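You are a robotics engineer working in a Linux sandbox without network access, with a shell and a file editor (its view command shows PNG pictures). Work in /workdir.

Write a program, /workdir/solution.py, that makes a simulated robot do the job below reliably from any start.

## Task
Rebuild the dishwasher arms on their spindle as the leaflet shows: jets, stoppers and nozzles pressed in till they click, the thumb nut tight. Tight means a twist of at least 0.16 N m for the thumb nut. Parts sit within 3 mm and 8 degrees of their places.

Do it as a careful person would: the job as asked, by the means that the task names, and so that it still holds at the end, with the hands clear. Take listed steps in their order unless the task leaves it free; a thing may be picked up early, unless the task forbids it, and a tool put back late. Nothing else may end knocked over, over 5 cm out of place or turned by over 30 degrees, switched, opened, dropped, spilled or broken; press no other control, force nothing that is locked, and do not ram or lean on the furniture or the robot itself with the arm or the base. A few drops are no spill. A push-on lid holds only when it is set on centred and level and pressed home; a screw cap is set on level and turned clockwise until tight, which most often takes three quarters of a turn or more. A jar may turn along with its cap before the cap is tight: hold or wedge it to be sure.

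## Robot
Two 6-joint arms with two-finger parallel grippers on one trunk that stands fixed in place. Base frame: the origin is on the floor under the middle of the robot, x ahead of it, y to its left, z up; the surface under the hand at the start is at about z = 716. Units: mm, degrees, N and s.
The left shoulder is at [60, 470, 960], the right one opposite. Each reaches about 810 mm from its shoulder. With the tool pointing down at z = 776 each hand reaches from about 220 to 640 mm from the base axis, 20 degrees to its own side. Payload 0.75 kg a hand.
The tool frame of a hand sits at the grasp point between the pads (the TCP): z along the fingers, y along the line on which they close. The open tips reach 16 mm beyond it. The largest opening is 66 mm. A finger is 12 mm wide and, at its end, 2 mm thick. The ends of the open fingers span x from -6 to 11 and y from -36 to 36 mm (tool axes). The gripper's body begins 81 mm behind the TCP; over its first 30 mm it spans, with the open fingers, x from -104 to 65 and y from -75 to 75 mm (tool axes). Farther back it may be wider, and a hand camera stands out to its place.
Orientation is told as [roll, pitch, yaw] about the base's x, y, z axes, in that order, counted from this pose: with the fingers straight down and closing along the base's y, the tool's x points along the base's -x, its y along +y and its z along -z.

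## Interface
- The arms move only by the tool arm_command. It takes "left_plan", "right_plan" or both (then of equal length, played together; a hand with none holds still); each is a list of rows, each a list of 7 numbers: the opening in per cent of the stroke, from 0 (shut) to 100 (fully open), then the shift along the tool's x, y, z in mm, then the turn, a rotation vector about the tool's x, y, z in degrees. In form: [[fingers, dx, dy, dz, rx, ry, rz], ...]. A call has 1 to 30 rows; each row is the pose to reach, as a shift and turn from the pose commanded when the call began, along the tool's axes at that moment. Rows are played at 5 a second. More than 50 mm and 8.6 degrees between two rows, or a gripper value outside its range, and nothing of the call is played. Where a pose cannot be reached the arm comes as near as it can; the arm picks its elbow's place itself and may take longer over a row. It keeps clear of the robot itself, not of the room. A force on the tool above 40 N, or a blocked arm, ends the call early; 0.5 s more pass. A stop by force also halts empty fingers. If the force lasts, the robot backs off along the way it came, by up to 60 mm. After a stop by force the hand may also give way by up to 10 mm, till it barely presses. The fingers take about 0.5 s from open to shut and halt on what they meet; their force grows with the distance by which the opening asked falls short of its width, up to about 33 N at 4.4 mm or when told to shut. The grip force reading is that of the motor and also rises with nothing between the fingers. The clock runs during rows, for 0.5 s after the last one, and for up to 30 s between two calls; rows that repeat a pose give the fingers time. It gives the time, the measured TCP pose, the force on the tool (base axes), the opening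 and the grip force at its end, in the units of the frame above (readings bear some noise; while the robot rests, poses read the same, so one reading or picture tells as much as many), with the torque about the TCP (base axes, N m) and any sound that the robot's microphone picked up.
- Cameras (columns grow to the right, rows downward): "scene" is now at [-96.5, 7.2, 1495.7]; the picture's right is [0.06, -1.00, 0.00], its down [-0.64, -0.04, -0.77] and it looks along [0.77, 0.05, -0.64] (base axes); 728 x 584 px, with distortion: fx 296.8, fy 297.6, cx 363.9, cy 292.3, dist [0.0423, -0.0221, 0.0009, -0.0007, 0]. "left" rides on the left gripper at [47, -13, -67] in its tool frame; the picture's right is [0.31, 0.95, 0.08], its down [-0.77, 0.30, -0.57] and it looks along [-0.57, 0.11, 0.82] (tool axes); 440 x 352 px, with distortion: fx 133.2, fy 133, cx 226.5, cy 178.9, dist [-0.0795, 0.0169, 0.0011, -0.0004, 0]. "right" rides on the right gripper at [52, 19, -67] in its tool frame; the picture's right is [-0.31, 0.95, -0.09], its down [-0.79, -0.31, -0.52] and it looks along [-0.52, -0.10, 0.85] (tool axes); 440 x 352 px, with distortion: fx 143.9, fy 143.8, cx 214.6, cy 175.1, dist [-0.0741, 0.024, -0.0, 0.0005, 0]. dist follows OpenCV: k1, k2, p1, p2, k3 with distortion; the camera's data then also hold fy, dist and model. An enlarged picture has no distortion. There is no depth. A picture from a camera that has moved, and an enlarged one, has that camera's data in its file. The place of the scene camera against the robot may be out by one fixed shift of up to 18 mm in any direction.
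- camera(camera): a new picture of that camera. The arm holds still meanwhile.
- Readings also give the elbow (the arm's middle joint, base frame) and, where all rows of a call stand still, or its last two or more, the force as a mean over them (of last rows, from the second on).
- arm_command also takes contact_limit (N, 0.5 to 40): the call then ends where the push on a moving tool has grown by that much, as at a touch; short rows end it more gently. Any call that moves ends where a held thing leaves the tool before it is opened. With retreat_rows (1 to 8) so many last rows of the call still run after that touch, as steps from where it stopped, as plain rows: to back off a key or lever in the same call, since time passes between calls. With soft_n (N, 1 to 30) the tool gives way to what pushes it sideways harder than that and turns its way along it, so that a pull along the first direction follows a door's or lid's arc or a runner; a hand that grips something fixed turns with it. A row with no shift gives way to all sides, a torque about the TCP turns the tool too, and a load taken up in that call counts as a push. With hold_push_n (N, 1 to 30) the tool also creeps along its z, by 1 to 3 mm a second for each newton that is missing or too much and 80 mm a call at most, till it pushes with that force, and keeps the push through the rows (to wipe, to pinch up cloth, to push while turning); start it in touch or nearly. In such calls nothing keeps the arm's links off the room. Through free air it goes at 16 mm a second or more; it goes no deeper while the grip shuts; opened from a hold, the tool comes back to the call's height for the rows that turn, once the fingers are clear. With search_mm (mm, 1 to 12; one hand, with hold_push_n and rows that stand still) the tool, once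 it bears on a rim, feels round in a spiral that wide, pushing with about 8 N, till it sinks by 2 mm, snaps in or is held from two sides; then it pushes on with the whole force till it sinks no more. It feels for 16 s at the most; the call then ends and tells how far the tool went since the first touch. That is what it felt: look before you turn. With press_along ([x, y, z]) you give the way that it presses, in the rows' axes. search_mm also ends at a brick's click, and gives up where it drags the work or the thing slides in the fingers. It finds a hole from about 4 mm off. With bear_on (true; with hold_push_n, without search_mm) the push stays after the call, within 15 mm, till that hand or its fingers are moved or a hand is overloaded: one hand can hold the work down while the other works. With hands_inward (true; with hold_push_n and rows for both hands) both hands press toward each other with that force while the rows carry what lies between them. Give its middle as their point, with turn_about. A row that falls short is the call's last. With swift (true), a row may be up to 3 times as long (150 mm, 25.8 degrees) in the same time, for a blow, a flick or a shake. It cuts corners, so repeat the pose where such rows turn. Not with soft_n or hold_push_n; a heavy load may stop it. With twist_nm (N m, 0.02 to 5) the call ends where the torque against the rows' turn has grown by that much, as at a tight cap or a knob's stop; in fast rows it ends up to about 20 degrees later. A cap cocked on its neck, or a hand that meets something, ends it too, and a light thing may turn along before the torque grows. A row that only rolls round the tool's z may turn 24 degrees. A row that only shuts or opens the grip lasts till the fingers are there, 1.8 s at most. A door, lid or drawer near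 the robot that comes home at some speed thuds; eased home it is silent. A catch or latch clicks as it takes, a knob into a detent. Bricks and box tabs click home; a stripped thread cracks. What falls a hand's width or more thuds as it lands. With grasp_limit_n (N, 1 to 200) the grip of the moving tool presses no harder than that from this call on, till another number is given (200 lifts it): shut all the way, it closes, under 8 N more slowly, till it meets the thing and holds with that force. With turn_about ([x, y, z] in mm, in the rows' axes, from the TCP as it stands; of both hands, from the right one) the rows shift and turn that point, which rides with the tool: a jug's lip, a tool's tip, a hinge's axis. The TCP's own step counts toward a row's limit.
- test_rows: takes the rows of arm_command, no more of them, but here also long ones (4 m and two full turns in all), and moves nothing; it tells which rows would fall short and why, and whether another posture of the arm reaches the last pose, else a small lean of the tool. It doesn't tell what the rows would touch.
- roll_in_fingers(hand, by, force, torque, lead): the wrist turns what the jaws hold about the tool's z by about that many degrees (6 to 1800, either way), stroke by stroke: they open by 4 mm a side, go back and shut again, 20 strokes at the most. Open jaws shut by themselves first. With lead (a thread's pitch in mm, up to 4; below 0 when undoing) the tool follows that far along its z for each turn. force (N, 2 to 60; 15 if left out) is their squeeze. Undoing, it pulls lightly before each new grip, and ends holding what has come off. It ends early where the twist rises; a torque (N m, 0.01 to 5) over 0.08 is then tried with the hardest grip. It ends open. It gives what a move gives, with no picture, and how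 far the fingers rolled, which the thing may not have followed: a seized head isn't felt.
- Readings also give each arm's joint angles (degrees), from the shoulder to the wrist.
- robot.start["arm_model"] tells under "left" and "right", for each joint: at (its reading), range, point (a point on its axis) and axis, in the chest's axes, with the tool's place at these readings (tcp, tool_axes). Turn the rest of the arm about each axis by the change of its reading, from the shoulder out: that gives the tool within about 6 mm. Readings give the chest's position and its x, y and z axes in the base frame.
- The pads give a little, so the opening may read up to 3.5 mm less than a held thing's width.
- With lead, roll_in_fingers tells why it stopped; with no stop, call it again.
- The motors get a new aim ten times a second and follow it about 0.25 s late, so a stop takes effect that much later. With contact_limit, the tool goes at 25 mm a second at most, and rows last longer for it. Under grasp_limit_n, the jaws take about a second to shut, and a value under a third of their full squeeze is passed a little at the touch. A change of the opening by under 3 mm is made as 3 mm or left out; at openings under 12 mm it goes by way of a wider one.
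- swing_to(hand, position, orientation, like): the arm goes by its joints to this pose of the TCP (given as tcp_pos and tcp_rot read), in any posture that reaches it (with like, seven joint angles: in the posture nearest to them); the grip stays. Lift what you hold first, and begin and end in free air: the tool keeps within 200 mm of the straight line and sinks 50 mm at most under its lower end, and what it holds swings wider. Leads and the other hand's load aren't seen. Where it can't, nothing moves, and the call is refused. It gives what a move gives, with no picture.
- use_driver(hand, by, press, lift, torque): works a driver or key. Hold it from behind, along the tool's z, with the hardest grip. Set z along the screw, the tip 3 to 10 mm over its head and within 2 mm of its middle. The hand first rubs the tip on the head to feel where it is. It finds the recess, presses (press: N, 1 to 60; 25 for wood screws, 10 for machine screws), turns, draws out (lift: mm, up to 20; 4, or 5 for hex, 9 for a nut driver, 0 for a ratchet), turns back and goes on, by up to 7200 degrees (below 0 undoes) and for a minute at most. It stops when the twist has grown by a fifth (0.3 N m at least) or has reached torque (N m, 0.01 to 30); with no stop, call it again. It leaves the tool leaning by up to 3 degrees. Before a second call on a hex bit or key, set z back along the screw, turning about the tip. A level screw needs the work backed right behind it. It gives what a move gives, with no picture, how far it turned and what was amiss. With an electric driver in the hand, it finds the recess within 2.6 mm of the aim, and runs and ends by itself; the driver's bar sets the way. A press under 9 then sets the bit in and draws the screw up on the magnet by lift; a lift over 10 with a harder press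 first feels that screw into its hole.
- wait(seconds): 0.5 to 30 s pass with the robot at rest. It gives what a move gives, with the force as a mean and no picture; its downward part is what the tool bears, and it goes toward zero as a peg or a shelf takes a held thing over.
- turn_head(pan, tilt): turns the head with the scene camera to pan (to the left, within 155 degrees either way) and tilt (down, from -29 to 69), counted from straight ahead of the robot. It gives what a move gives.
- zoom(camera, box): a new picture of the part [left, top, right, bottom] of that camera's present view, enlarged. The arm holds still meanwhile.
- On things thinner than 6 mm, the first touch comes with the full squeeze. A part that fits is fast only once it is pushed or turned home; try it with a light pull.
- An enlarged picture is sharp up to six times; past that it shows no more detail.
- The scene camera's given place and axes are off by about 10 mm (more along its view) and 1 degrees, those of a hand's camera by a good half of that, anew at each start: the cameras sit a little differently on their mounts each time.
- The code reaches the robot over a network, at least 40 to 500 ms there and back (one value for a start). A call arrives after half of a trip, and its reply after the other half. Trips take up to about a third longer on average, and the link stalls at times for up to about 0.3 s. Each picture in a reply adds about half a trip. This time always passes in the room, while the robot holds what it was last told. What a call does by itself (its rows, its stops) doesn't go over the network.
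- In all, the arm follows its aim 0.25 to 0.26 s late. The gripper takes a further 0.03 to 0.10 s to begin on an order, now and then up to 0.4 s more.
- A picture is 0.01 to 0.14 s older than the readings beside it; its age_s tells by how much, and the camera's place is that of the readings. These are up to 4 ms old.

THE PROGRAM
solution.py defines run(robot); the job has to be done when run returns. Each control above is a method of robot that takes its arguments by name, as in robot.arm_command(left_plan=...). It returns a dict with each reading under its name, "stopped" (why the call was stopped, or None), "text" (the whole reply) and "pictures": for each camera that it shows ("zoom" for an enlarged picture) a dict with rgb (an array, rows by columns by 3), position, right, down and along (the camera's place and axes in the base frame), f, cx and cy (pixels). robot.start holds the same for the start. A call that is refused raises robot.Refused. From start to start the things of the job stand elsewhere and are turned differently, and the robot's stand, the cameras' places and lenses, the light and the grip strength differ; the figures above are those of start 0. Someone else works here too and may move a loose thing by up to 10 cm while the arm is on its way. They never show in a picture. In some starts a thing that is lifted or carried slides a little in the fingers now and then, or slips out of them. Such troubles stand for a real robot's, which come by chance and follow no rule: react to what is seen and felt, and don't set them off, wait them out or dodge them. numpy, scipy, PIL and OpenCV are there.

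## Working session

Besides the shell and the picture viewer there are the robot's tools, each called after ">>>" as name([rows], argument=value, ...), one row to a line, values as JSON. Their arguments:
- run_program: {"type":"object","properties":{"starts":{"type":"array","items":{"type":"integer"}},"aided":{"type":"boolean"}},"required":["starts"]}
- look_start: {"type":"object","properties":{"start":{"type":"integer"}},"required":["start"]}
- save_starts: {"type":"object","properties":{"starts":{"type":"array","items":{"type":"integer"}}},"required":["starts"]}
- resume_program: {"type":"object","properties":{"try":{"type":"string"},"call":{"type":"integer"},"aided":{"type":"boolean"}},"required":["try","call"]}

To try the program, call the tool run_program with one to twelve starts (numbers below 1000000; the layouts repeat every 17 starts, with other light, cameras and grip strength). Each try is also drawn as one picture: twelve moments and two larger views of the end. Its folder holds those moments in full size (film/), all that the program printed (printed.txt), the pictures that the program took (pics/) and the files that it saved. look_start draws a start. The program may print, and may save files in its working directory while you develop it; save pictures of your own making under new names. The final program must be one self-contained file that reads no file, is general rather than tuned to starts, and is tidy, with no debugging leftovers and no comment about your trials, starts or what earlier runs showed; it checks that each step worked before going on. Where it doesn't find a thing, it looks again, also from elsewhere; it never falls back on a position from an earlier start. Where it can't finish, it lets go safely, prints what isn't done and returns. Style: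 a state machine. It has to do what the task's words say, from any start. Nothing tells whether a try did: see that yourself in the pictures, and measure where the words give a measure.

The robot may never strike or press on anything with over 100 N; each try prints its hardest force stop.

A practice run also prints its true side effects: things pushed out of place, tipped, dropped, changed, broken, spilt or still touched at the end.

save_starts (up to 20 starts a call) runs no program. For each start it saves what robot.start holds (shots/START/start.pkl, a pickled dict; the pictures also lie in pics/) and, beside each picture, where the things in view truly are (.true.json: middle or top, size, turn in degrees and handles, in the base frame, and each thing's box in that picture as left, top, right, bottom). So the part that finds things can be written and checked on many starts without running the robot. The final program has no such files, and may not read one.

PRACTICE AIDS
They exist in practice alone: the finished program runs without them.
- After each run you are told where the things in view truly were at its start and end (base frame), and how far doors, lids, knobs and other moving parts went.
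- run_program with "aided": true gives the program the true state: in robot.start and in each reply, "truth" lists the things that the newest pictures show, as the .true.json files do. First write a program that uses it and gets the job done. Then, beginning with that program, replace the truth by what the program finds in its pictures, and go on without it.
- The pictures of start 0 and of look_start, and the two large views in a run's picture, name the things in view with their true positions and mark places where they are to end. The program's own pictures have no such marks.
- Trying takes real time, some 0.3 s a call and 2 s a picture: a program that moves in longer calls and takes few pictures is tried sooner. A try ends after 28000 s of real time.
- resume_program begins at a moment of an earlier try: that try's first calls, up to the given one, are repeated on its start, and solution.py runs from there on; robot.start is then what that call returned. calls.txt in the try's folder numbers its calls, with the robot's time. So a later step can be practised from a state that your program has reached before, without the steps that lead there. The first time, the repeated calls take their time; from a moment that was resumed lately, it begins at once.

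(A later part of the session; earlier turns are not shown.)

>>> run_program(starts=[17,33,35,22,24,34,50,36,38,42], aided=true)

```text
start 17: the program ran to its end; ended at 2739 s after 1869 calls; force stops 1, the hardest at 40 N; side effects: none; picture: runs/054_start17/film.png
truly, at the start (base frame, mm): thrust washer middle [644.0, 125.0, 719.0], turned -57.0 degrees; wash arm middle [578.0, -94.0, 729.0], turned -99.0 degrees; spacer bush middle [511.0, 130.0, 724.0], turned -75.0 degrees; rinse arm middle [655.0, -119.0, 726.0], turned -96.0 degrees; wash jet middle [450.0, -436.0, 733.0], turned -52.0 degrees; wash jet middle [468.0, -397.0, 733.0], turned 75.0 degrees; wash jet middle [409.0, -417.0, 733.0], turned 62.0 degrees; wash jet middle [432.0, 196.0, 733.0], turned -122.0 degrees; wash jet middle [459.0, 140.0, 733.0], turned -38.0 degrees; wash jet middle [474.0, 181.0, 733.0], turned -157.0 degrees; clean-out stopper middle [374.0, 170.0, 733.0], turned 126.0 degrees; clean-out stopper middle [389.0, 211.0, 733.0], turned -65.0 degrees; rinse nozzle middle [368.0, -398.0, 733.0], turned 20.0 degrees; rinse nozzle middle [387.0, -358.0, 733.0], turned -50.0 degrees; rinse nozzle middle [417.0, 155.0, 733.0], turned -90.0 degrees; rinse nozzle middle [427.0, -378.0, 733.0], turned -61.0 degrees
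truly, at the end (base frame, mm): thrust washer middle [496.0, -121.0, 754.0], turned -146.0 degrees; wash arm middle [497.0, -120.0, 770.0], turned -88.0 degrees; spacer bush middle [497.0, -120.0, 791.0], turned -113.0 degrees; rinse arm middle [497.0, -120.0, 809.0], turned -87.0 degrees; wash jet middle [503.0, -255.0, 778.0], turned -37.0 degrees; wash jet middle [499.0, -175.0, 778.0], turned 124.0 degrees; wash jet middle [501.0, -215.0, 778.0], turned 109.0 degrees; wash jet middle [491.0, 15.0, 778.0], turned -172.0 degrees; wash jet middle [494.0, -65.0, 778.0], turned -75.0 degrees; wash jet middle [493.0, -25.0, 778.0], turned 177.0 degrees; clean-out stopper middle [504.0, -294.0, 778.0], turned 100.0 degrees; clean-out stopper middle [489.0, 53.0, 778.0], turned -96.0 degrees; rinse nozzle middle [504.0, -260.0, 816.0], turned 41.0 degrees; rinse nozzle middle [493.0, -45.0, 816.0], turned -60.0 degrees; rinse nozzle middle [490.0, 20.0, 816.0], turned -57.0 degrees; rinse nozzle middle [501.0, -195.0, 816.0], turned -41.0 degrees
The spray arms are rebuilt.

start 33: the program ran to its end; ended at 2058 s after 2011 calls; force stops 0; side effects: none; picture: runs/054_start33/film.png
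truly, at the start (base frame, mm): thrust washer middle [630.0, 163.0, 729.0], turned -107.0 degrees; wash arm middle [556.0, -108.0, 739.0], turned -87.0 degrees; spacer bush middle [522.0, 267.0, 734.0], turned -75.0 degrees; rinse arm middle [607.0, -57.0, 736.0], turned -89.0 degrees; wash jet middle [360.0, 196.0, 743.0], turned 104.0 degrees; wash jet middle [390.0, -333.0, 743.0], turned 129.0 degrees; wash jet middle [364.0, -390.0, 743.0], turned 3.0 degrees; wash jet middle [343.0, 156.0, 743.0], turned -109.0 degrees; wash jet middle [443.0, 162.0, 743.0], turned 9.0 degrees; wash jet middle [406.0, -374.0, 743.0], turned 95.0 degrees; clean-out stopper middle [432.0, -317.0, 743.0], turned -134.0 degrees; clean-out stopper middle [448.0, -358.0, 743.0], turned -44.0 degrees; rinse nozzle middle [348.0, -349.0, 743.0], turned 106.0 degrees; rinse nozzle middle [402.0, 179.0, 743.0], turned -152.0 degrees; rinse nozzle middle [385.0, 138.0, 743.0], turned -132.0 degrees; rinse nozzle middle [426.0, 121.0, 743.0], turned -32.0 degrees
truly, at the end (base frame, mm): thrust washer middle [476.0, -103.0, 764.0], turned 154.0 degrees; wash arm middle [476.0, -103.0, 780.0], turned -85.0 degrees; spacer bush middle [476.0, -103.0, 801.0], turned -140.0 degrees; rinse arm middle [476.0, -103.0, 819.0], turned -86.0 degrees; wash jet middle [465.0, 32.0, 788.0], turned 99.0 degrees; wash jet middle [484.0, -198.0, 788.0], turned -120.0 degrees; wash jet middle [487.0, -238.0, 788.0], turned 92.0 degrees; wash jet middle [471.0, -48.0, 788.0], turned -160.0 degrees; wash jet middle [468.0, -8.0, 788.0], turned -13.0 degrees; wash jet middle [481.0, -158.0, 788.0], turned -166.0 degrees; clean-out stopper middle [491.0, -276.0, 788.0], turned -31.0 degrees; clean-out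 stopper middle [462.0, 70.0, 788.0], turned 47.0 degrees; rinse nozzle middle [487.0, -242.0, 826.0], turned 108.0 degrees; rinse nozzle middle [465.0, 37.0, 826.0], turned -151.0 degrees; rinse nozzle middle [470.0, -28.0, 826.0], turned 179.0 degrees; rinse nozzle middle [482.0, -178.0, 826.0], turned -75.0 degrees
The spray arms are rebuilt.

start 35: the program ran to its end; ended at 2067 s after 1940 calls; force stops 2, the hardest at 40 N; side effects: none; picture: runs/054_start35/film.png
truly, at the start (base frame, mm): thrust washer middle [511.0, 231.0, 723.0], turned -70.0 degrees; wash arm middle [538.0, -88.0, 733.0], turned -73.0 degrees; spacer bush middle [569.0, 195.0, 728.0], turned -101.0 degrees; rinse arm middle [612.0, -88.0, 730.0], turned -84.0 degrees; wash jet middle [317.0, 130.0, 737.0], turned -48.0 degrees; wash jet middle [336.0, -385.0, 737.0], turned 130.0 degrees; wash jet middle [346.0, 164.0, 737.0], turned -126.0 degrees; wash jet middle [352.0, -426.0, 737.0], turned -171.0 degrees; wash jet middle [375.0, 198.0, 737.0], turned 43.0 degrees; wash jet middle [409.0, 170.0, 737.0], turned -74.0 degrees; clean-out stopper middle [419.0, -352.0, 737.0], turned -22.0 degrees; clean-out stopper middle [435.0, -392.0, 737.0], turned 76.0 degrees; rinse nozzle middle [351.0, 101.0, 737.0], turned 58.0 degrees; rinse nozzle middle [380.0, 136.0, 737.0], turned 24.0 degrees; rinse nozzle middle [377.0, -368.0, 737.0], turned -78.0 degrees; rinse nozzle middle [394.0, -409.0, 737.0], turned -51.0 degrees
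truly, at the end (base frame, mm): thrust washer middle [468.0, -95.0, 758.0], turned -138.0 degrees; wash arm middle [468.0, -95.0, 774.0], turned -87.0 degrees; spacer bush middle [468.0, -95.0, 795.0], turned -168.0 degrees; rinse arm middle [468.0, -95.0, 813.0], turned -86.0 degrees; wash jet middle [471.0, -150.0, 782.0], turned -57.0 degrees; wash jet middle [476.0, -230.0, 782.0], turned -153.0 degrees; wash jet middle [465.0, -40.0, 782.0], turned -173.0 degrees; wash jet middle [473.0, -190.0, 782.0], turned -73.0 degrees; wash jet middle [461.0, 40.0, 782.0], turned 36.0 degrees; wash jet middle [463.0, 0.0, 782.0], turned -81.0 degrees; clean-out stopper middle [478.0, -269.0, 782.0], turned 78.0 degrees; clean-out stopper middle [458.0, 79.0, 782.0], turned 169.0 degrees; rinse nozzle middle [463.0, -20.0, 820.0], turned 41.0 degrees; rinse nozzle middle [458.0, 45.0, 820.0], turned 27.0 degrees; rinse nozzle middle [473.0, -170.0, 820.0], turned -55.0 degrees; rinse nozzle middle [478.0, -235.0, 820.0], turned 22.0 degrees
The spray arms are rebuilt.

start 22: the program ran to its end; ended at 2047 s after 1867 calls; force stops 0; side effects: none; picture: runs/054_start22/film.png
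truly, at the start (base frame, mm): thrust washer middle [601.0, 76.0, 725.0], turned -73.0 degrees; wash arm middle [614.0, -158.0, 735.0], turned -86.0 degrees; spacer bush middle [580.0, -470.0, 730.0], turned -95.0 degrees; rinse arm middle [550.0, -150.0, 732.0], turned -83.0 degrees; wash jet middle [294.0, -455.0, 739.0], turned 38.0 degrees; wash jet middle [382.0, -438.0, 739.0], turned -3.0 degrees; wash jet middle [338.0, -447.0, 739.0], turned -111.0 degrees; wash jet middle [391.0, -481.0, 739.0], turned 2.0 degrees; wash jet middle [348.0, 38.0, 740.0], turned 108.0 degrees; wash jet middle [370.0, 76.0, 739.0], turned 134.0 degrees; clean-out stopper middle [448.0, 30.0, 739.0], turned -2.0 degrees; clean-out stopper middle [425.0, -7.0, 739.0], turned 12.0 degrees; rinse nozzle middle [346.0, -490.0, 739.0], turned 42.0 degrees; rinse nozzle middle [386.0, 16.0, 739.0], turned 109.0 degrees; rinse nozzle middle [409.0, 53.0, 739.0], turned -161.0 degrees; rinse nozzle middle [302.0, -499.0, 739.0], turned -103.0 degrees
truly, at the end (base frame, mm): thrust washer middle [466.0, -156.0, 760.0], turned -122.0 degrees; wash arm middle [466.0, -156.0, 776.0], turned -93.0 degrees; spacer bush middle [466.0, -156.0, 797.0], turned -64.0 degrees; rinse arm middle [466.0, -156.0, 815.0], turned -93.0 degrees; wash jet middle [462.0, -251.0, 784.0], turned 87.0 degrees; wash jet middle [469.0, -101.0, 784.0], turned 54.0 degrees; wash jet middle [464.0, -211.0, 784.0], turned -53.0 degrees; wash jet middle [460.0, -291.0, 784.0], turned 27.0 degrees; wash jet middle [472.0, -21.0, 784.0], turned -84.0 degrees; wash jet middle [470.0, -61.0, 784.0], turned -53.0 degrees; clean-out stopper middle [458.0, -330.0, 784.0], turned 156.0 degrees; clean-out stopper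 middle [474.0, 18.0, 784.0], turned 179.0 degrees; rinse nozzle middle [462.0, -231.0, 822.0], turned 77.0 degrees; rinse nozzle middle [473.0, -16.0, 822.0], turned 58.0 degrees; rinse nozzle middle [469.0, -81.0, 822.0], turned 140.0 degrees; rinse nozzle middle [459.0, -296.0, 822.0], turned -77.0 degrees
The spray arms are rebuilt.

start 24: the program ran to its end; ended at 2672 s after 1991 calls; force stops 2, the hardest at 40 N; side effects: none; picture: runs/054_start24/film.png
truly, at the start (base frame, mm): thrust washer middle [584.0, 70.0, 722.0], turned -121.0 degrees; wash arm middle [558.0, -155.0, 732.0], turned -99.0 degrees; spacer bush middle [546.0, -498.0, 727.0], turned -104.0 degrees; rinse arm middle [616.0, -195.0, 729.0], turned -101.0 degrees; wash jet middle [476.0, -460.0, 736.0], turned 2.0 degrees; wash jet middle [508.0, -429.0, 736.0], turned -130.0 degrees; wash jet middle [384.0, 132.0, 736.0], turned -61.0 degrees; wash jet middle [476.0, -397.0, 736.0], turned -72.0 degrees; wash jet middle [413.0, -396.0, 736.0], turned -67.0 degrees; wash jet middle [418.0, 79.0, 736.0], turned -62.0 degrees; clean-out stopper middle [330.0, 100.0, 736.0], turned -150.0 degrees; clean-out stopper middle [341.0, 143.0, 736.0], turned -82.0 degrees; rinse nozzle middle [444.0, -365.0, 736.0], turned 8.0 degrees; rinse nozzle middle [428.0, 122.0, 736.0], turned 123.0 degrees; rinse nozzle middle [374.0, 89.0, 736.0], turned 118.0 degrees; rinse nozzle middle [445.0, -428.0, 736.0], turned 102.0 degrees
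truly, at the end (base frame, mm): thrust washer middle [467.0, -168.0, 757.0], turned 160.0 degrees; wash arm middle [468.0, -169.0, 773.0], turned -93.0 degrees; spacer bush middle [468.0, -168.0, 794.0], turned -63.0 degrees; rinse arm middle [467.0, -169.0, 812.0], turned -93.0 degrees; wash jet middle [460.0, -304.0, 781.0], turned 24.0 degrees; wash jet middle [462.0, -264.0, 781.0], turned -88.0 degrees; wash jet middle [476.0, -34.0, 781.0], turned -130.0 degrees; wash jet middle [464.0, -224.0, 781.0], turned 19.0 degrees; wash jet middle [471.0, -114.0, 781.0], turned -35.0 degrees; wash jet middle [473.0, -74.0, 781.0], turned -83.0 degrees; clean-out stopper middle [457.0, -342.0, 781.0], turned 161.0 degrees; clean-out stopper middle [478.0, 5.0, 781.0], turned -131.0 degrees; rinse nozzle middle [463.0, -244.0, 819.0], turned -8.0 degrees; rinse nozzle middle [471.0, -94.0, 819.0], turned 66.0 degrees; rinse nozzle middle [475.0, -29.0, 819.0], turned 68.0 degrees; rinse nozzle middle [459.0, -309.0, 819.0], turned 126.0 degrees
The spray arms are rebuilt.

start 34: the program ran to its end; ended at 1949 s after 1809 calls; force stops 1, the hardest at 40 N; side effects: none; picture: runs/054_start34/film.png
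truly, at the start (base frame, mm): thrust washer middle [644.0, 125.0, 719.0], turned -57.0 degrees; wash arm middle [578.0, -94.0, 729.0], turned -99.0 degrees; spacer bush middle [511.0, 130.0, 724.0], turned -75.0 degrees; rinse arm middle [655.0, -119.0, 726.0], turned -96.0 degrees; wash jet middle [450.0, -436.0, 733.0], turned -52.0 degrees; wash jet middle [468.0, -397.0, 733.0], turned 75.0 degrees; wash jet middle [409.0, -417.0, 733.0], turned 62.0 degrees; wash jet middle [432.0, 196.0, 733.0], turned -122.0 degrees; wash jet middle [459.0, 140.0, 733.0], turned -38.0 degrees; wash jet middle [474.0, 181.0, 733.0], turned -157.0 degrees; clean-out stopper middle [374.0, 170.0, 733.0], turned 126.0 degrees; clean-out stopper middle [389.0, 211.0, 733.0], turned -65.0 degrees; rinse nozzle middle [368.0, -398.0, 733.0], turned 20.0 degrees; rinse nozzle middle [387.0, -358.0, 733.0], turned -50.0 degrees; rinse nozzle middle [417.0, 155.0, 733.0], turned -90.0 degrees; rinse nozzle middle [427.0, -378.0, 733.0], turned -61.0 degrees
truly, at the end (base frame, mm): thrust washer middle [496.0, -120.0, 754.0], turned -160.0 degrees; wash arm middle [497.0, -121.0, 770.0], turned -87.0 degrees; spacer bush middle [497.0, -120.0, 791.0], turned -145.0 degrees; rinse arm middle [497.0, -120.0, 809.0], turned -88.0 degrees; wash jet middle [504.0, -255.0, 778.0], turned -46.0 degrees; wash jet middle [500.0, -176.0, 778.0], turned 125.0 degrees; wash jet middle [502.0, -215.0, 778.0], turned 98.0 degrees; wash jet middle [489.0, 14.0, 778.0], turned -170.0 degrees; wash jet middle [494.0, -66.0, 778.0], turned -73.0 degrees; wash jet middle [491.0, -26.0, 778.0], turned 178.0 degrees; clean-out stopper middle [487.0, 53.0, 778.0], turned 86.0 degrees; clean-out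 stopper middle [506.0, -294.0, 778.0], turned -113.0 degrees; rinse nozzle middle [503.0, -260.0, 816.0], turned 39.0 degrees; rinse nozzle middle [494.0, -45.0, 816.0], turned -59.0 degrees; rinse nozzle middle [491.0, 20.0, 816.0], turned -55.0 degrees; rinse nozzle middle [500.0, -195.0, 816.0], turned -41.0 degrees
The spray arms are rebuilt.

start 50: the program ran to its end; ended at 2274 s after 1802 calls; force stops 0; side effects: none; picture: runs/054_start50/film.png
truly, at the start (base frame, mm): thrust washer middle [630.0, 163.0, 729.0], turned -107.0 degrees; wash arm middle [556.0, -108.0, 739.0], turned -87.0 degrees; spacer bush middle [522.0, 267.0, 734.0], turned -75.0 degrees; rinse arm middle [607.0, -57.0, 736.0], turned -89.0 degrees; wash jet middle [360.0, 196.0, 743.0], turned 104.0 degrees; wash jet middle [390.0, -333.0, 743.0], turned 129.0 degrees; wash jet middle [364.0, -390.0, 743.0], turned 3.0 degrees; wash jet middle [343.0, 156.0, 743.0], turned -109.0 degrees; wash jet middle [443.0, 162.0, 743.0], turned 9.0 degrees; wash jet middle [406.0, -374.0, 743.0], turned 95.0 degrees; clean-out stopper middle [432.0, -317.0, 743.0], turned -134.0 degrees; clean-out stopper middle [448.0, -358.0, 743.0], turned -44.0 degrees; rinse nozzle middle [348.0, -349.0, 743.0], turned 106.0 degrees; rinse nozzle middle [402.0, 179.0, 743.0], turned -152.0 degrees; rinse nozzle middle [385.0, 138.0, 743.0], turned -132.0 degrees; rinse nozzle middle [426.0, 121.0, 743.0], turned -32.0 degrees
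truly, at the end (base frame, mm): thrust washer middle [476.0, -103.0, 764.0], turned 154.0 degrees; wash arm middle [476.0, -103.0, 780.0], turned -85.0 degrees; spacer bush middle [476.0, -103.0, 801.0], turned -141.0 degrees; rinse arm middle [476.0, -103.0, 819.0], turned -86.0 degrees; wash jet middle [464.0, 31.0, 788.0], turned 89.0 degrees; wash jet middle [484.0, -198.0, 788.0], turned -120.0 degrees; wash jet middle [488.0, -238.0, 788.0], turned 93.0 degrees; wash jet middle [471.0, -48.0, 788.0], turned -139.0 degrees; wash jet middle [467.0, -9.0, 788.0], turned -4.0 degrees; wash jet middle [481.0, -158.0, 788.0], turned -81.0 degrees; clean-out stopper middle [491.0, -277.0, 788.0], turned -30.0 degrees; clean-out stopper middle [460.0, 70.0, 788.0], turned 58.0 degrees; rinse nozzle middle [487.0, -243.0, 826.0], turned 104.0 degrees; rinse nozzle middle [465.0, 37.0, 826.0], turned -166.0 degrees; rinse nozzle middle [470.0, -28.0, 826.0], turned -173.0 degrees; rinse nozzle middle [482.0, -178.0, 826.0], turned -36.0 degrees
The spray arms are rebuilt.

start 36: the program ran to its end; ended at 2480 s after 1971 calls; force stops 0; side effects: none; picture: runs/054_start36/film.png
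truly, at the start (base frame, mm): thrust washer middle [486.0, 51.0, 723.0], turned -82.0 degrees; wash arm middle [608.0, -208.0, 733.0], turned -92.0 degrees; spacer bush middle [647.0, 81.0, 728.0], turned -67.0 degrees; rinse arm middle [545.0, -173.0, 730.0], turned -96.0 degrees; wash jet middle [344.0, 121.0, 737.0], turned 115.0 degrees; wash jet middle [361.0, 81.0, 737.0], turned -139.0 degrees; wash jet middle [386.0, 139.0, 737.0], turned -62.0 degrees; wash jet middle [403.0, 98.0, 737.0], turned 23.0 degrees; wash jet middle [427.0, 156.0, 737.0], turned 4.0 degrees; wash jet middle [363.0, -438.0, 737.0], turned -83.0 degrees; clean-out stopper middle [393.0, -404.0, 737.0], turned -67.0 degrees; clean-out stopper middle [426.0, -433.0, 737.0], turned -170.0 degrees; rinse nozzle middle [444.0, 115.0, 737.0], turned -142.0 degrees; rinse nozzle middle [367.0, -501.0, 737.0], turned -173.0 degrees; rinse nozzle middle [334.0, -472.0, 737.0], turned 155.0 degrees; rinse nozzle middle [396.0, -467.0, 737.0], turned 88.0 degrees
truly, at the end (base frame, mm): thrust washer middle [464.0, -179.0, 758.0], turned -168.0 degrees; wash arm middle [465.0, -179.0, 774.0], turned -95.0 degrees; spacer bush middle [465.0, -178.0, 795.0], turned 140.0 degrees; rinse arm middle [465.0, -179.0, 813.0], turned 85.0 degrees; wash jet middle [470.0, -124.0, 782.0], turned 92.0 degrees; wash jet middle [456.0, -274.0, 782.0], turned -175.0 degrees; wash jet middle [474.0, -85.0, 782.0], turned -119.0 degrees; wash jet middle [460.0, -234.0, 782.0], turned 8.0 degrees; wash jet middle [477.0, -45.0, 782.0], turned -57.0 degrees; wash jet middle [453.0, -314.0, 782.0], turned -52.0 degrees; clean-out stopper middle [449.0, -352.0, 782.0], turned 27.0 degrees; clean-out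 stopper middle [481.0, -6.0, 782.0], turned -84.0 degrees; rinse nozzle middle [477.0, -40.0, 820.0], turned 149.0 degrees; rinse nozzle middle [471.0, -105.0, 820.0], turned -122.0 degrees; rinse nozzle middle [452.0, -319.0, 820.0], turned 177.0 degrees; rinse nozzle middle [458.0, -254.0, 820.0], turned 117.0 degrees
The spray arms are rebuilt.

start 38: the program ran to its end; ended at 2203 s after 1867 calls; force stops 0; side effects: none; picture: runs/054_start38/film.png
truly, at the start (base frame, mm): thrust washer middle [538.0, 94.0, 719.0], turned -45.0 degrees; wash arm middle [547.0, -131.0, 729.0], turned -99.0 degrees; spacer bush middle [606.0, -435.0, 724.0], turned -110.0 degrees; rinse arm middle [606.0, -173.0, 726.0], turned -90.0 degrees; wash jet middle [377.0, 208.0, 733.0], turned 19.0 degrees; wash jet middle [463.0, 157.0, 733.0], turned 154.0 degrees; wash jet middle [422.0, 204.0, 733.0], turned -2.0 degrees; wash jet middle [418.0, 161.0, 733.0], turned -38.0 degrees; wash jet middle [467.0, 201.0, 733.0], turned -10.0 degrees; wash jet middle [440.0, -425.0, 733.0], turned -88.0 degrees; clean-out stopper middle [484.0, -433.0, 733.0], turned -84.0 degrees; clean-out stopper middle [477.0, -476.0, 733.0], turned 140.0 degrees; rinse nozzle middle [396.0, -418.0, 733.0], turned 116.0 degrees; rinse nozzle middle [388.0, -461.0, 733.0], turned 104.0 degrees; rinse nozzle middle [374.0, 164.0, 733.0], turned -43.0 degrees; rinse nozzle middle [433.0, -469.0, 733.0], turned -46.0 degrees
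truly, at the end (base frame, mm): thrust washer middle [481.0, -140.0, 754.0], turned -118.0 degrees; wash arm middle [480.0, -140.0, 770.0], turned -92.0 degrees; spacer bush middle [480.0, -140.0, 791.0], turned -49.0 degrees; rinse arm middle [480.0, -140.0, 809.0], turned -93.0 degrees; wash jet middle [485.0, -5.0, 778.0], turned 42.0 degrees; wash jet middle [477.0, -235.0, 778.0], turned 165.0 degrees; wash jet middle [484.0, -45.0, 778.0], turned -50.0 degrees; wash jet middle [478.0, -195.0, 778.0], turned -3.0 degrees; wash jet middle [482.0, -85.0, 778.0], turned -38.0 degrees; wash jet middle [476.0, -275.0, 778.0], turned 21.0 degrees; clean-out stopper middle [474.0, -314.0, 778.0], turned 34.0 degrees; clean-out stopper middle [486.0, 34.0, 778.0], turned -83.0 degrees; rinse nozzle middle [484.0, -65.0, 816.0], turned 143.0 degrees; rinse nozzle middle [476.0, -215.0, 816.0], turned 141.0 degrees; rinse nozzle middle [487.0, 0.0, 816.0], turned -67.0 degrees; rinse nozzle middle [473.0, -280.0, 816.0], turned -28.0 degrees
The spray arms are rebuilt.

start 42: the program ran to its end; ended at 2288 s after 1775 calls; force stops 0; side effects: none; picture: runs/054_start42/film.png
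truly, at the start (base frame, mm): thrust washer middle [505.0, 86.0, 729.0], turned -58.0 degrees; wash arm middle [560.0, -131.0, 739.0], turned -89.0 degrees; spacer bush middle [599.0, -393.0, 734.0], turned -67.0 degrees; rinse arm middle [618.0, -163.0, 736.0], turned -95.0 degrees; wash jet middle [364.0, 161.0, 743.0], turned -26.0 degrees; wash jet middle [440.0, -420.0, 743.0], turned 57.0 degrees; wash jet middle [301.0, 159.0, 743.0], turned 62.0 degrees; wash jet middle [481.0, -403.0, 743.0], turned -135.0 degrees; wash jet middle [506.0, -345.0, 743.0], turned 57.0 degrees; wash jet middle [333.0, 129.0, 743.0], turned 118.0 degrees; clean-out stopper middle [364.0, 224.0, 743.0], turned -102.0 degrees; clean-out stopper middle [396.0, 193.0, 743.0], turned -50.0 degrees; rinse nozzle middle [464.0, -362.0, 743.0], turned 23.0 degrees; rinse nozzle middle [333.0, 192.0, 743.0], turned -117.0 degrees; rinse nozzle middle [523.0, -386.0, 743.0], turned 172.0 degrees; rinse nozzle middle [423.0, -380.0, 743.0], turned 35.0 degrees
truly, at the end (base frame, mm): thrust washer middle [474.0, -127.0, 764.0], turned -58.0 degrees; wash arm middle [475.0, -127.0, 780.0], turned -88.0 degrees; spacer bush middle [474.0, -126.0, 801.0], turned -33.0 degrees; rinse arm middle [474.0, -126.0, 819.0], turned -88.0 degrees; wash jet middle [470.0, 8.0, 788.0], turned 50.0 degrees; wash jet middle [480.0, -261.0, 788.0], turned 76.0 degrees; wash jet middle [473.0, -72.0, 788.0], turned 156.0 degrees; wash jet middle [478.0, -221.0, 788.0], turned -87.0 degrees; wash jet middle [477.0, -182.0, 788.0], turned 156.0 degrees; wash jet middle [471.0, -32.0, 788.0], turned -140.0 degrees; clean-out stopper middle [481.0, -300.0, 788.0], turned -25.0 degrees; clean-out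 stopper middle [468.0, 47.0, 788.0], turned 21.0 degrees; rinse nozzle middle [471.0, -51.0, 826.0], turned 51.0 degrees; rinse nozzle middle [469.0, 13.0, 826.0], turned -69.0 degrees; rinse nozzle middle [480.0, -266.0, 826.0], turned -166.0 degrees; rinse nozzle middle [477.0, -201.0, 826.0], turned 57.0 degrees
The spray arms are rebuilt.
```

```bash
cd /workdir && P='TROUBLE\|REFUSED\|fallen\|inspected\|rack back\|STATE poke\|PLAN rinse\|PLAN draw' W=75 L=1200 dev/ov $(ls runs | grep ^054); for r in runs/054_*; do echo $r $(grep 'RES twirl' $r/log.txt | awk '{print $4}' | tr '\n' ' ') '|' $(grep 'RES twirl' $r/log.txt | tail -1 | cut -d' ' -f5-) '|' $(grep 'RES nut at' $r/log.txt | tail -1) '| rub' $(grep 'RES rubbed' $r/log.txt | awk '{print $4}'); done
```

```text
054_start17: 159 T right  force |853 T stopper does not enter its hole|967 rack back [-22 -2.5 -0 0 0 0.1]|1076 PLAN rinse arm (0 0 83) inf None|1076 PLAN draw 21.5 [-45 -77.94]|1092 T fingers did not get round the rinse arm|1103 PLAN rinse arm (0 0 83) inf None|1103 PLAN draw 22.6 [-45 -77.94]|1129 PLAN rinse arm (0 0 83) 11.3 ('right' 25)|

054_start22: 141 PLAN draw 26.5 [0 -90.]|995 rack back [-31.4 -30.9 0 0 0 28.1]|1024 rack back [-1.8 0 0 -0 -0 0.4]|1104 PLAN rinse arm (0 0 83) 12.9 ('right' 25)|

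054_start24: 214 T wash arm is stuck on the spindle|1034 rack back [0.7 -1.2 0 -0 -0 0.2]|1131 PLAN rinse arm (0 0 83) 9.9 ('right' 20)|1278 T right  force |1299 T right  force |

054_start33: 993 T stopper does not enter its hole|1019 T stopper does not enter its hole|1095 rack back [-4.1 0.2 0 -0 -0 0 ]|1198 PLAN rinse arm (0 0 83) 38.3 ('right' 40)|1198 PLAN draw 23.8 [-45 -77.94]|1224 PLAN rinse arm (0 0 83) 11.5 ('right' 20)|

054_start34: 141 PLAN draw 47.4 [0 50.]|165 T right  force |951 rack back [-106.9 -146 -0 0 0 -23.9]|982 rack back [1.5 -2.4 -0 0 0 -0.1]|1085 PLAN rinse arm (0 0 83) inf None|1085 PLAN draw 23.9 [-45 -77.94]|1110 PLAN rinse arm (0 0 83) 10 ('right' 20)|

054_start35: 84 T thrust washer lost|176 T right  force |1057 rack back [-0.3 0.1 0 -0 -0 0.1]|1157 PLAN rinse arm (0 0 83) inf None|1157 PLAN draw 17.9 [-45 -77.94]|1183 PLAN rinse arm (0 0 83) 8 ('right' 20)|1343 T nozzle does not enter its hole|1589 T thumb nut does not take the thread|1637 T right  force |1660 T fingers did not get round the thumb nut|

054_start36: 1119 rack back [-4 0.2 -0 0 0 1.1]|1213 PLAN rinse arm (0 0 83) 8.4 ('right' 20)|1284 T rinse arm is stuck on the spindle|1327 T rinse arm lost|

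054_start38: 1106 rack back [-3.6 3.1 -0 0 -0 0.2]|1185 PLAN rinse arm (0 0 83) 14 ('right' 25)|

054_start42: 932 rack back [2.5 -0.5 -0 0 0 0.9]|995 PLAN rinse arm (0 0 83) 15.9 ('right' 25)|

054_start50: 961 rack back [1.2 2.4 0 -0 0 -0.1]|1055 PLAN rinse arm (0 0 83) 38.2 ('right' 40)|1055 PLAN draw 29 [0 -90.]|1081 PLAN rinse arm (0 0 83) 17.9 ('right' 35)|

runs/054_start17 0.05 0.02 0.02 0.02 0.01 0.03 0.06 0.32 | 0.05 [0.04 0.2 0.27 0.31 0.43] 74 snap | [1865] RES nut at [ 0.17 0.4 106.09] | rub 0 0 0 0
runs/054_start22 0.04 0.05 0.06 0.02 0.06 0.05 0.02 0.28 | 0.06 [0.07 0.13 0.09 0.32 0.37] 63 snap | [1864] RES nut at [ 0.15 -0.05 106.72] | rub 0 0 0 0
runs/054_start24 0.03 0.02 0.02 0.05 0.07 0.03 0.04 0.31 | 0.08 [0.09 0.14 0.29 0.34 0.44] 129 snap | [1987] RES nut at [ 0.15 -0.02 107.12] | rub 0 180 0 405 0
runs/054_start33 0.01 0.03 0.01 0.02 0.03 0.04 0.04 0.29 | 0.06 [0.05 0.04 0.07 0.36 0.34] 64 snap | [2007] RES nut at [ -0.07 0.34 105.94] | rub 0 810 0 225
runs/054_start34 0.02 0.04 0.03 0.04 0.04 0.04 0.03 0.26 | 0.05 [0.06 0.15 0.26 0.27 0.35] 94 snap | [1805] RES nut at [ -0.08 -0.15 107.36] | rub 0 0 0 450
runs/054_start35 0.02 0.05 0.03 0.01 0.03 0.02 0.04 0.02 0.33 | 0.06 [0.04 0.1 0.11 0.36 0.43] 104 snap | [1936] RES nut at [ 0.04 -0.07 106.67] | rub 0 0 0 45
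runs/054_start36 0.04 0.05 0.03 0.06 0.04 0.06 0.08 0.27 | 0.08 [0.09 0.1 0.27 0.35 0.35] 129 snap | [1967] RES nut at [ 0.41 -0.32 106.4 ] | rub 270 0 0 135 180
runs/054_start38 0.01 0.04 0.03 0.05 0.04 0.03 0.04 0.34 | 0.06 [-0.01 0.1 0.26 0.33 0.46] 68 snap | [1864] RES nut at [ -0.03 -0.1 106.51] | rub 0 0 225 0
runs/054_start42 0.04 0.05 0.05 0.04 0.05 0.03 0.02 0.05 0.3 | 0.08 [0.08 0.24 0.29 0.38 0.38] -46 snap | [1770] RES nut at [ 0.57 0.02 107.35] | rub 0 0 0 135
runs/054_start50 0.01 0.04 0.04 0.02 0.03 0.02 0.04 0.3 | 0.07 [0.06 0.05 0.07 0.38 0.34] 84 snap | [1798] RES nut at [ -0.35 0.17 106.99] | rub 0 0 135 0
```

View /workdir/runs/054_start17/film.png

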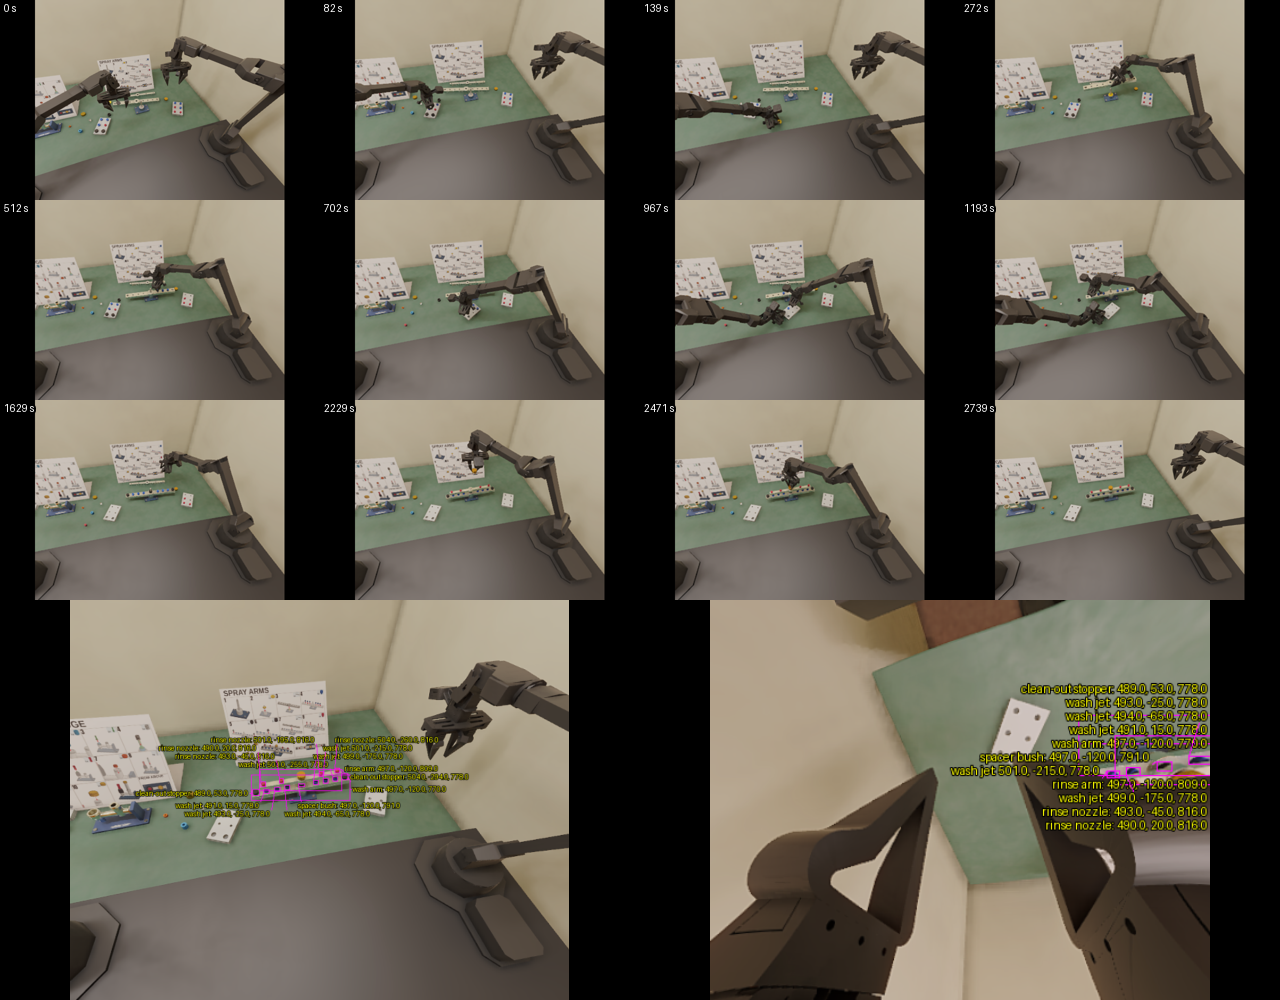

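```bash
cd /workdir && dev/lg 054_start33 972 1050 '] *arm_ [rl] [0-9]\|stage\|swin\|see' | cut -c1-150 | head -60; echo; dev/lg 054_start17 836 853 '] *arm_ [rl] [0-9]\|stage\|swin' | cut -c1-150 | head -30
```

```text
[972] centre 0.5 [-0.9 -0.9 -0.3]
[974] centre 0.5 [-0.7 -1.1 -0.2]
[976] centre 0.5 [2.8 -1. 0.3]
[978] centre 0.5 [1.1 -0.5 -0.3]
[980] centre 0.5 [1. -0.5 -0.4]
[982] centre 0.5 [1. -0.5 -0.4]
[984] centre 0.5 [0.8 -0.4 -0.6]
[986] centre 0.5 [0.8 -0.3 -0.7]
[988] centre 0.5 [-1.9 0.3 -1.6]
[988] STATE press 1015.7 real 1198
[993] push 12 [0.3 -1.1 14.3] [-0.6 3.2 8.7] [2.5 -0.] [1.9 -1.1]
[993] RES pressed 12 8.7 
[993] TROUBLE the stopper does not enter its hole
[993] STATE recover 1019.1 real 1202
[994] wait r {'seconds': 1.0} -> [320.7 -468.2 1027.6] F [8 1 6] w 33.3 
[994] STATE back_off 1020.9 real 1204
[996] STATE insert 1022.7 real 1206
[1008] held [8.17 0.11 28.04] [-0.3 0.01 -0.95]
[1010] centre 3.1 [0.3 -0.3 3.1]
[1012] centre 1.8 [0.1 0.1 1.8]
[1014] centre 0.5 [-2.4 1.3 -3.]
[1014] STATE press 1033.3 real 1218
[1019] push 12 [3.1 0.8 16.9] [-1.4 -1.6 9.7] [3. 1.] [2.5 -0.6]
[1019] RES pressed 12 9.7 
[1019] TROUBLE the stopper does not enter its hole
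[1019] STATE recover 1036.6 real 1223
[1020] wait r {'seconds': 1.0} -> [320.7 -468.2 1027.6] F [6 1 5] w 33.3 
[1020] STATE back_off 1038.4 real 1224
[1022] STATE insert 1040.2 real 1227
[1034] held [8.21 0.15 27.99] [-0.3 0. -0.95]
[1036] centre 4.0 [0.6 -0.2 3.9]
[1038] centre 2.7 [-0.8 0.2 1.3]
[1040] centre 2.7 [-0.9 0.1 0.5]
[1042] centre 2.7 [-0.1 -0.9 0.6]
[1044] centre 2.7 [-0.3 0.2 -0.7]
[1046] centre 1.4 [0.6 -0.8 -0.7]
[1048] centre 1.4 [0.7 -0.8 -0.6]
[1050] centre 1.4 [0.1 -0.3 -1.5]
[1050] STATE press 1055.6 real 1245

[836] see wash:95 rins:100 thum:59 jet:100 stop:119 cam [-0. -0.2 -0.3 0.1 -0. 0.1]
[836] centre 3.1 [-1.4 0.2 2.1]
[838] see wash:100 rins:100 thum:55 jet:100 stop:116 cam [0. -0.5 -0.3 0.1 -0. 0.1]
[838] centre 3.1 [-1.8 0.2 1.1]
[840] see wash:96 rins:100 thum:61 stop:119 cam [0.2 -0.4 -0.2 0.1 -0. 0.1]
[840] centre 3.1 [-0.6 0.3 1.1]
[842] see wash:100 rins:100 thum:59 stop:119 cam [0.1 -0.3 -0.1 0.1 -0. 0.]
[842] centre 1.8 [-0.1 -1.4 0.9]
[844] see wash:99 rins:100 thum:54 stop:115 cam [0.1 -0.1 0. 0. 0. 0.]
[844] centre 1.8 [-0.5 -0.7 -0.4]
[846] see wash:96 rins:100 thum:58 jet:100 stop:116 cam [0. -0.2 -0.2 0.1 0. 0.]
[846] centre 1.8 [-0.5 -0.2 -0.3]
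[848] see wash:26 rins:100 thum:60 stop:110 cam [0.1 -0.5 -0.2 0.1 0. 0.]
[848] centre 0.5 [1.7 1.1 -1.1]
[848] STATE press 1279.9 real 1405
[853] see wash:96 rins:100 thum:83 stop:110 cam [0.4 -0.6 -0.5 0.2 -0. 0.1]
[853] push 12 [0.4 -0.3 14.6] [-0.6 6.1 9.5] [-3.2 0.9] [-2.3 2.6]
[853] RES pressed 12 9.5 
[853] TROUBLE the stopper does not enter its hole
[853] STATE recover 1285.5 real 1411
```

```bash
cd /workdir && dev/lg 054_start17 1076 1093 'see' | cut -c1-150 | tail -14; echo; dev/lg 054_start24 1262 1302 'see' | cut -c1-190 | head -50; echo; dev/lg 054_start35 1620 1662 'see' | cut -c1-170
```

```text
[1085] r 2 [47 -1 -8 9] -> [640.0 -232.7 761.9] F [7 2 3] w 30.6 
[1086] stage 17 [-0.2 -0.5 1.3]
[1087] r 1 [47 -1 -6 7] -> [638.4 -230.7 753.1] F [6 2 5] w 30.6 
[1088] stage 9 [0.8 0.7 0.8]
[1089] r 1 [47 -1 -4 5] -> [639.1 -230.5 750.9] F [5 2 7] w 30.6 
[1090] stage 3 [1.9 -0. 4.7]
[1091] r 1 [47 -2 -3 6] -> [639.6 -230.3 750.5] F [-20 -9 15] w 30.6 
[1091] final [2.8 0.1 9.3]
[1092] r 1 [47 -3 -5 8] -> [642.1 -228.7 750.4] F [2 0 18] w 30.6 
[1092] final [6. 1.6 14.2]
[1092] TROUBLE the fingers did not get round the rinse arm
[1092] STATE recover 1595.8 real 1687
[1093] wait r {'seconds': 1.0} -> [642.2 -228.6 750.5] F [3 -1 18] w 30.6 
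[1093] STATE free_hands 1597.7 real 1688

[1262] r 1 [0 2 0 4] -> [460.2 -309.7 829.5] F [2 2 20] w 13.3 {'heard': 'snap'}
[1263] push 24 [1.8 1.5 20.5] [-0.7 0.3 -1.5] [-3.3 0.1] [-1.4 3.9]
[1263] RES pressed 24 -1.5 snap
[1264] r 3 [0 -11 2 -20] -> [458.5 -309.4 826.6] F [4 1 4] w 13.3 
[1265] r 2 [38 0 0 0] -> [458.8 -309.7 826.8] F [1 1 0] w 25.6 
[1266] r 3 [38 -6 3 -44] -> [457.2 -309.4 855.1] F [1 2 -10] w 25.6 
[1267] STATE choose 1637.6 real 1743
[1267] PLAN nozzle (75 0 6) 3.0 ('right' 15)
[1267] STATE fetch 1637.6 real 1744
[1268] r 10 [39 45 -63 52] -> [449.4 -376.1 818.5] F [3 1 7] w 25.6 
[1269] swin r {'position': [449.65 -376.69 817.3] 'orientation': [0.01 -16.37 50.06]} -> [449.5 -376.2 817.9] F [3 2 6] w 25.6 
[1270] r 2 [39 4 5 11] -> [445.6 -376.2 805.4] F [4 -1 6] w 25.6 
[1271] stage 42 [1. -2.6 2.8]
[1272] r 2 [39 5 7 16] -> [441.2 -372.8 789.5] F [4 -2 7] w 25.2 
[1273] stage 28 [1.6 -1.6 1.3]
[1274] r 2 [39 4 5 11] -> [443.6 -373.2 786.7] F [4 -8 22] w 24.8 
[1275] stage 17 [7.6 -3.8 9.8]
[1276] r 2 [39 5 6 11] -> [444.4 -373.7 785.8] F [-6 -13 35] w 24.5 
[1277] stage 9 [10.5 -5. 16.9]
[1278] r 2 [39 5 7 11] -> [447.0 -374.8 787.1] F [-3 -3 3] w 25.2 stopped in row 2 (right hand): the force on the tool passed its limit at 40 N (the readings are from aft
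[1278] TROUBLE the right arm stopped in row 2 (right hand): the force on the tool passed its limit at 40 N (the readings are from after the stop); the commanded pose is n
[1278] STATE recover 1652.2 real 1761
[1279] wait r {'seconds': 1.0} -> [447.0 -374.9 787.2] F [-2 -1 4] w 25.2 
[1279] STATE free_hands 1654.1 real 1765
[1280] r 15 [39 67 34 -278] -> [321.1 -461.0 1031.1] F [8 1 4] w 25.6 
[1281] swin r {'position': [319.88 -463.68 1030.04] 'orientation': [2.18 -0.36 0.63]} -> [320.6 -463.5 1028.6] F [6 2 6] w 25.6 
[1281] STATE search 1659.1 real 1769
[1288] STATE choose 1659.1 real 1778
[1288] PLAN nozzle (75 0 6) 3.1 ('right' 15)
[1288] STATE fetch 1659.1 real 1779
[1289] r 14 [39 -130 77 216] -> [450.0 -378.7 818.0] F [0 -1 6] w 25.6 
[1290] swin r {'position': [450.7 -376.83 817.74] 'orientation': [0.36 -16.2 49.99]} -> [450.3 -377.8 816.2] F [1 -1 4] w 25.6 
[1291] r 2 [39 4 5 12] -> [446.6 -374.7 805.1] F [4 -1 6] w 25.6 
[1292] stage 42 [1.8 -1.4 2.8]
[1293] r 2 [39 6 7 16] -> [441.5 -371.1 789.3] F [4 -2 8] w 25.2 
[1294] stage 28 [1.9 -0.5 1.6]
[1295] r 2 [39 5 4 11] -> [443.3 -371.9 787.3] F [-3 -4 20] w 25.2 
[1296] stage 17 [7.1 -2.7 10.8]
[1297] r 2 [39 5 6 11] -> [444.6 -372.3 786.6] F [-1 -11 36] w 24.5 
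[1298] stage 9 [11.1 -4. 18.]
[1299] r 2 [39 5 6 11] -> [447.1 -373.5 788.0] F [-4 -2 4] w 25.2 stopped in row 2 (right hand): the force on the tool passed its limit at 40 N (the readings are from aft
[1299] TROUBLE the right arm stopped in row 2 (right hand): the force on the tool passed its limit at 40 N (the readings are from after the stop); the commanded pose is n
[1299] STATE recover 1680.3 real 1797
[1300] wait r {'seconds': 1.0} -> [447.1 -373.5 788.1] F [-5 -3 4] w 25.2 
[1300] STATE free_hands 1682.2 real 1801
[1301] r 15 [39 68 29 -278] -> [320.9 -462.5 1030.6] F [7 0 6] w 25.6 
[1302] swin r {'position': [320.52 -464.93 1029.99] 'orientation': [2.11 -0.43 0.6]} -> [320.2 -464.1 1029.4] F [-1 1 3] w 25.6 
[1302] STATE search 1687.3 real 1805

[1620] centre 1.3 [-0.8 -1. -1.]
[1621] r 1 [0 1 0 5] -> [482.8 -95.1 848.7] F [5 5 4] w 26.4 
[1621] sink 0 [0.2 0.2 0.] 1.2 [-0.4 0.3 0.2]
[1622] r 1 [0 0 0 3] -> [482.9 -95.1 848.4] F [10 10 9] w 26.4 
[1622] sink -3 [0.3 0.2 -0.3] 5.1 [-0.4 0.2 0.2]
[1623] r 3 [0 -2 6 3] -> [480.8 -98.7 847.8] F [-7 -6 6] w 25.5 
[1624] r 3 [0 -1 5 0] -> [479.1 -102.5 847.6] F [15 13 13] w 25.5 
[1625] r 4 [0 -1 5 0] -> [475.4 -105.8 847.4] F [17 15 11] w 25.5 
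[1626] r 4 [0 -1 5 0] -> [471.2 -107.5 847.2] F [5 4 10] w 25.5 
[1627] r 4 [0 -1 5 0] -> [466.7 -107.8 847.2] F [6 6 9] w 25.2 
[1628] r 4 [0 -1 5 0] -> [462.4 -106.4 847.2] F [15 13 12] w 25.2 
[1629] r 4 [0 -1 5 0] -> [458.6 -103.5 846.9] F [13 12 11] w 25.2 
[1630] r 4 [0 -1 5 0] -> [456.4 -99.7 846.9] F [10 8 12] w 25.2 
[1631] r 4 [0 -1 5 0] -> [455.0 -95.2 846.9] F [-14 -15 3] w 25.2 
[1632] r 4 [0 -1 5 0] -> [452.2 -89.1 846.7] F [-8 -6 7] w 20.7 
[1633] r 4 [0 -1 5 0] -> [454.8 -84.1 846.9] F [-15 -14 4] w 20.4 
[1634] r 4 [0 -1 5 0] -> [459.3 -80.0 846.8] F [-19 -18 2] w 20.4 
[1635] r 4 [0 -1 5 0] -> [464.5 -77.8 846.8] F [-15 -14 3] w 20.4 
[1636] r 4 [0 -1 5 0] -> [470.3 -77.5 846.8] F [-10 -10 2] w 20.4 
[1636] RES twirl 0.05 0.07 [-0.03 0.09 -0.02 0.07 0.17] 145 snap
[1637] r 10 [0 6 5 -44] -> [470.3 -77.3 846.7] F [20 19 6] w 20.1 stopped in row 10 (right hand): the force on the tool passed its limit at 40 N (the readings are from af
[1637] TROUBLE the right arm stopped in row 10 (right hand): the force on the tool passed its limit at 40 N (the readings are from after the stop); the commanded pose is 
[1638] r 10 [0 2 3 -28] -> [469.9 -77.4 847.0] F [0 0 -22] w 20.1 
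[1639] RES nut pulled 114.0 [0.3 0.3 -21.9]
[1640] r 2 [0 -1 -2 15] -> [470.1 -77.3 846.8] F [22 22 -3] w 20.1 
[1641] r 2 [49 0 0 0] -> [469.2 -78.4 846.7] F [-4 -5 -7] w 32.1 
[1642] r 4 [49 1 4 -53] -> [471.3 -76.9 893.3] F [0 0 -8] w 32.1 
[1643] STATE tighten 1679.9 real 1897
[1644] r 10 [64 -20 -8 -99] -> [455.1 -93.9 995.9] F [-1 1 -7] w 42.3 
[1645] r 20 [64 -10 -4 80] -> [455.0 -101.0 917.2] F [5 5 -5] w 42.3 
[1646] r 20 [64 -7 -10 -10] -> [458.0 -112.5 927.2] F [7 8 -3] w 42.3 
[1647] r 15 [64 9 -3 -76] -> [460.0 -121.9 1001.0] F [-2 -3 -8] w 42.3 
[1648] r 6 [64 10 -13 100] -> [477.3 -106.9 926.7] F [3 4 7] w 42.3 
[1649] swin r {'position': [475.66 -107.18 916.13] 'orientation': [2.15 0.9 -176.54]} -> [475.6 -108.3 913.7] F [4 3 5] w 42.3 
[1650] r 2 [64 -1 -7 12] -> [474.2 -102.3 900.4] F [-2 -3 4] w 42.3 
[1651] stage 42 [1.8 -0.2 -0.6]
[1652] r 2 [64 -3 -3 13] -> [472.1 -99.5 887.3] F [4 3 6] w 42.3 
[1653] stage 28 [1.3 -0.5 0.4]
[1654] r 2 [64 -2 -3 11] -> [469.3 -98.1 876.5] F [6 3 6] w 42.3 
[1655] stage 17 [0.2 -1. 0.8]
[1656] r 1 [64 -1 -2 8] -> [466.5 -96.2 865.1] F [-13 -12 0] w 42.3 
[1657] stage 9 [-2.1 -0.6 -3.1]
[1658] r 1 [64 1 -1 5] -> [466.5 -96.8 859.0] F [-15 -15 1] w 42.3 
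[1659] stage 3 [-1.4 -1.7 -2.5]
[1660] r 1 [64 1 -1 6] -> [467.9 -95.1 849.2] F [3 1 2] w 42.3 
[1660] final [-0. 0.1 -5.3]
[1660] TROUBLE the fingers did not get round the thumb nut
[1660] STATE recover 1705.8 real 1914
[1661] wait r {'seconds': 1.0} -> [467.9 -95.1 849.2] F [-1 -2 1] w 42.3 
[1661] STATE free_hands 1707.4 real 1914
[1662] r 11 [64 -15 17 -115] -> [454.3 -107.9 944.9] F [0 0 -8] w 42.3 
```

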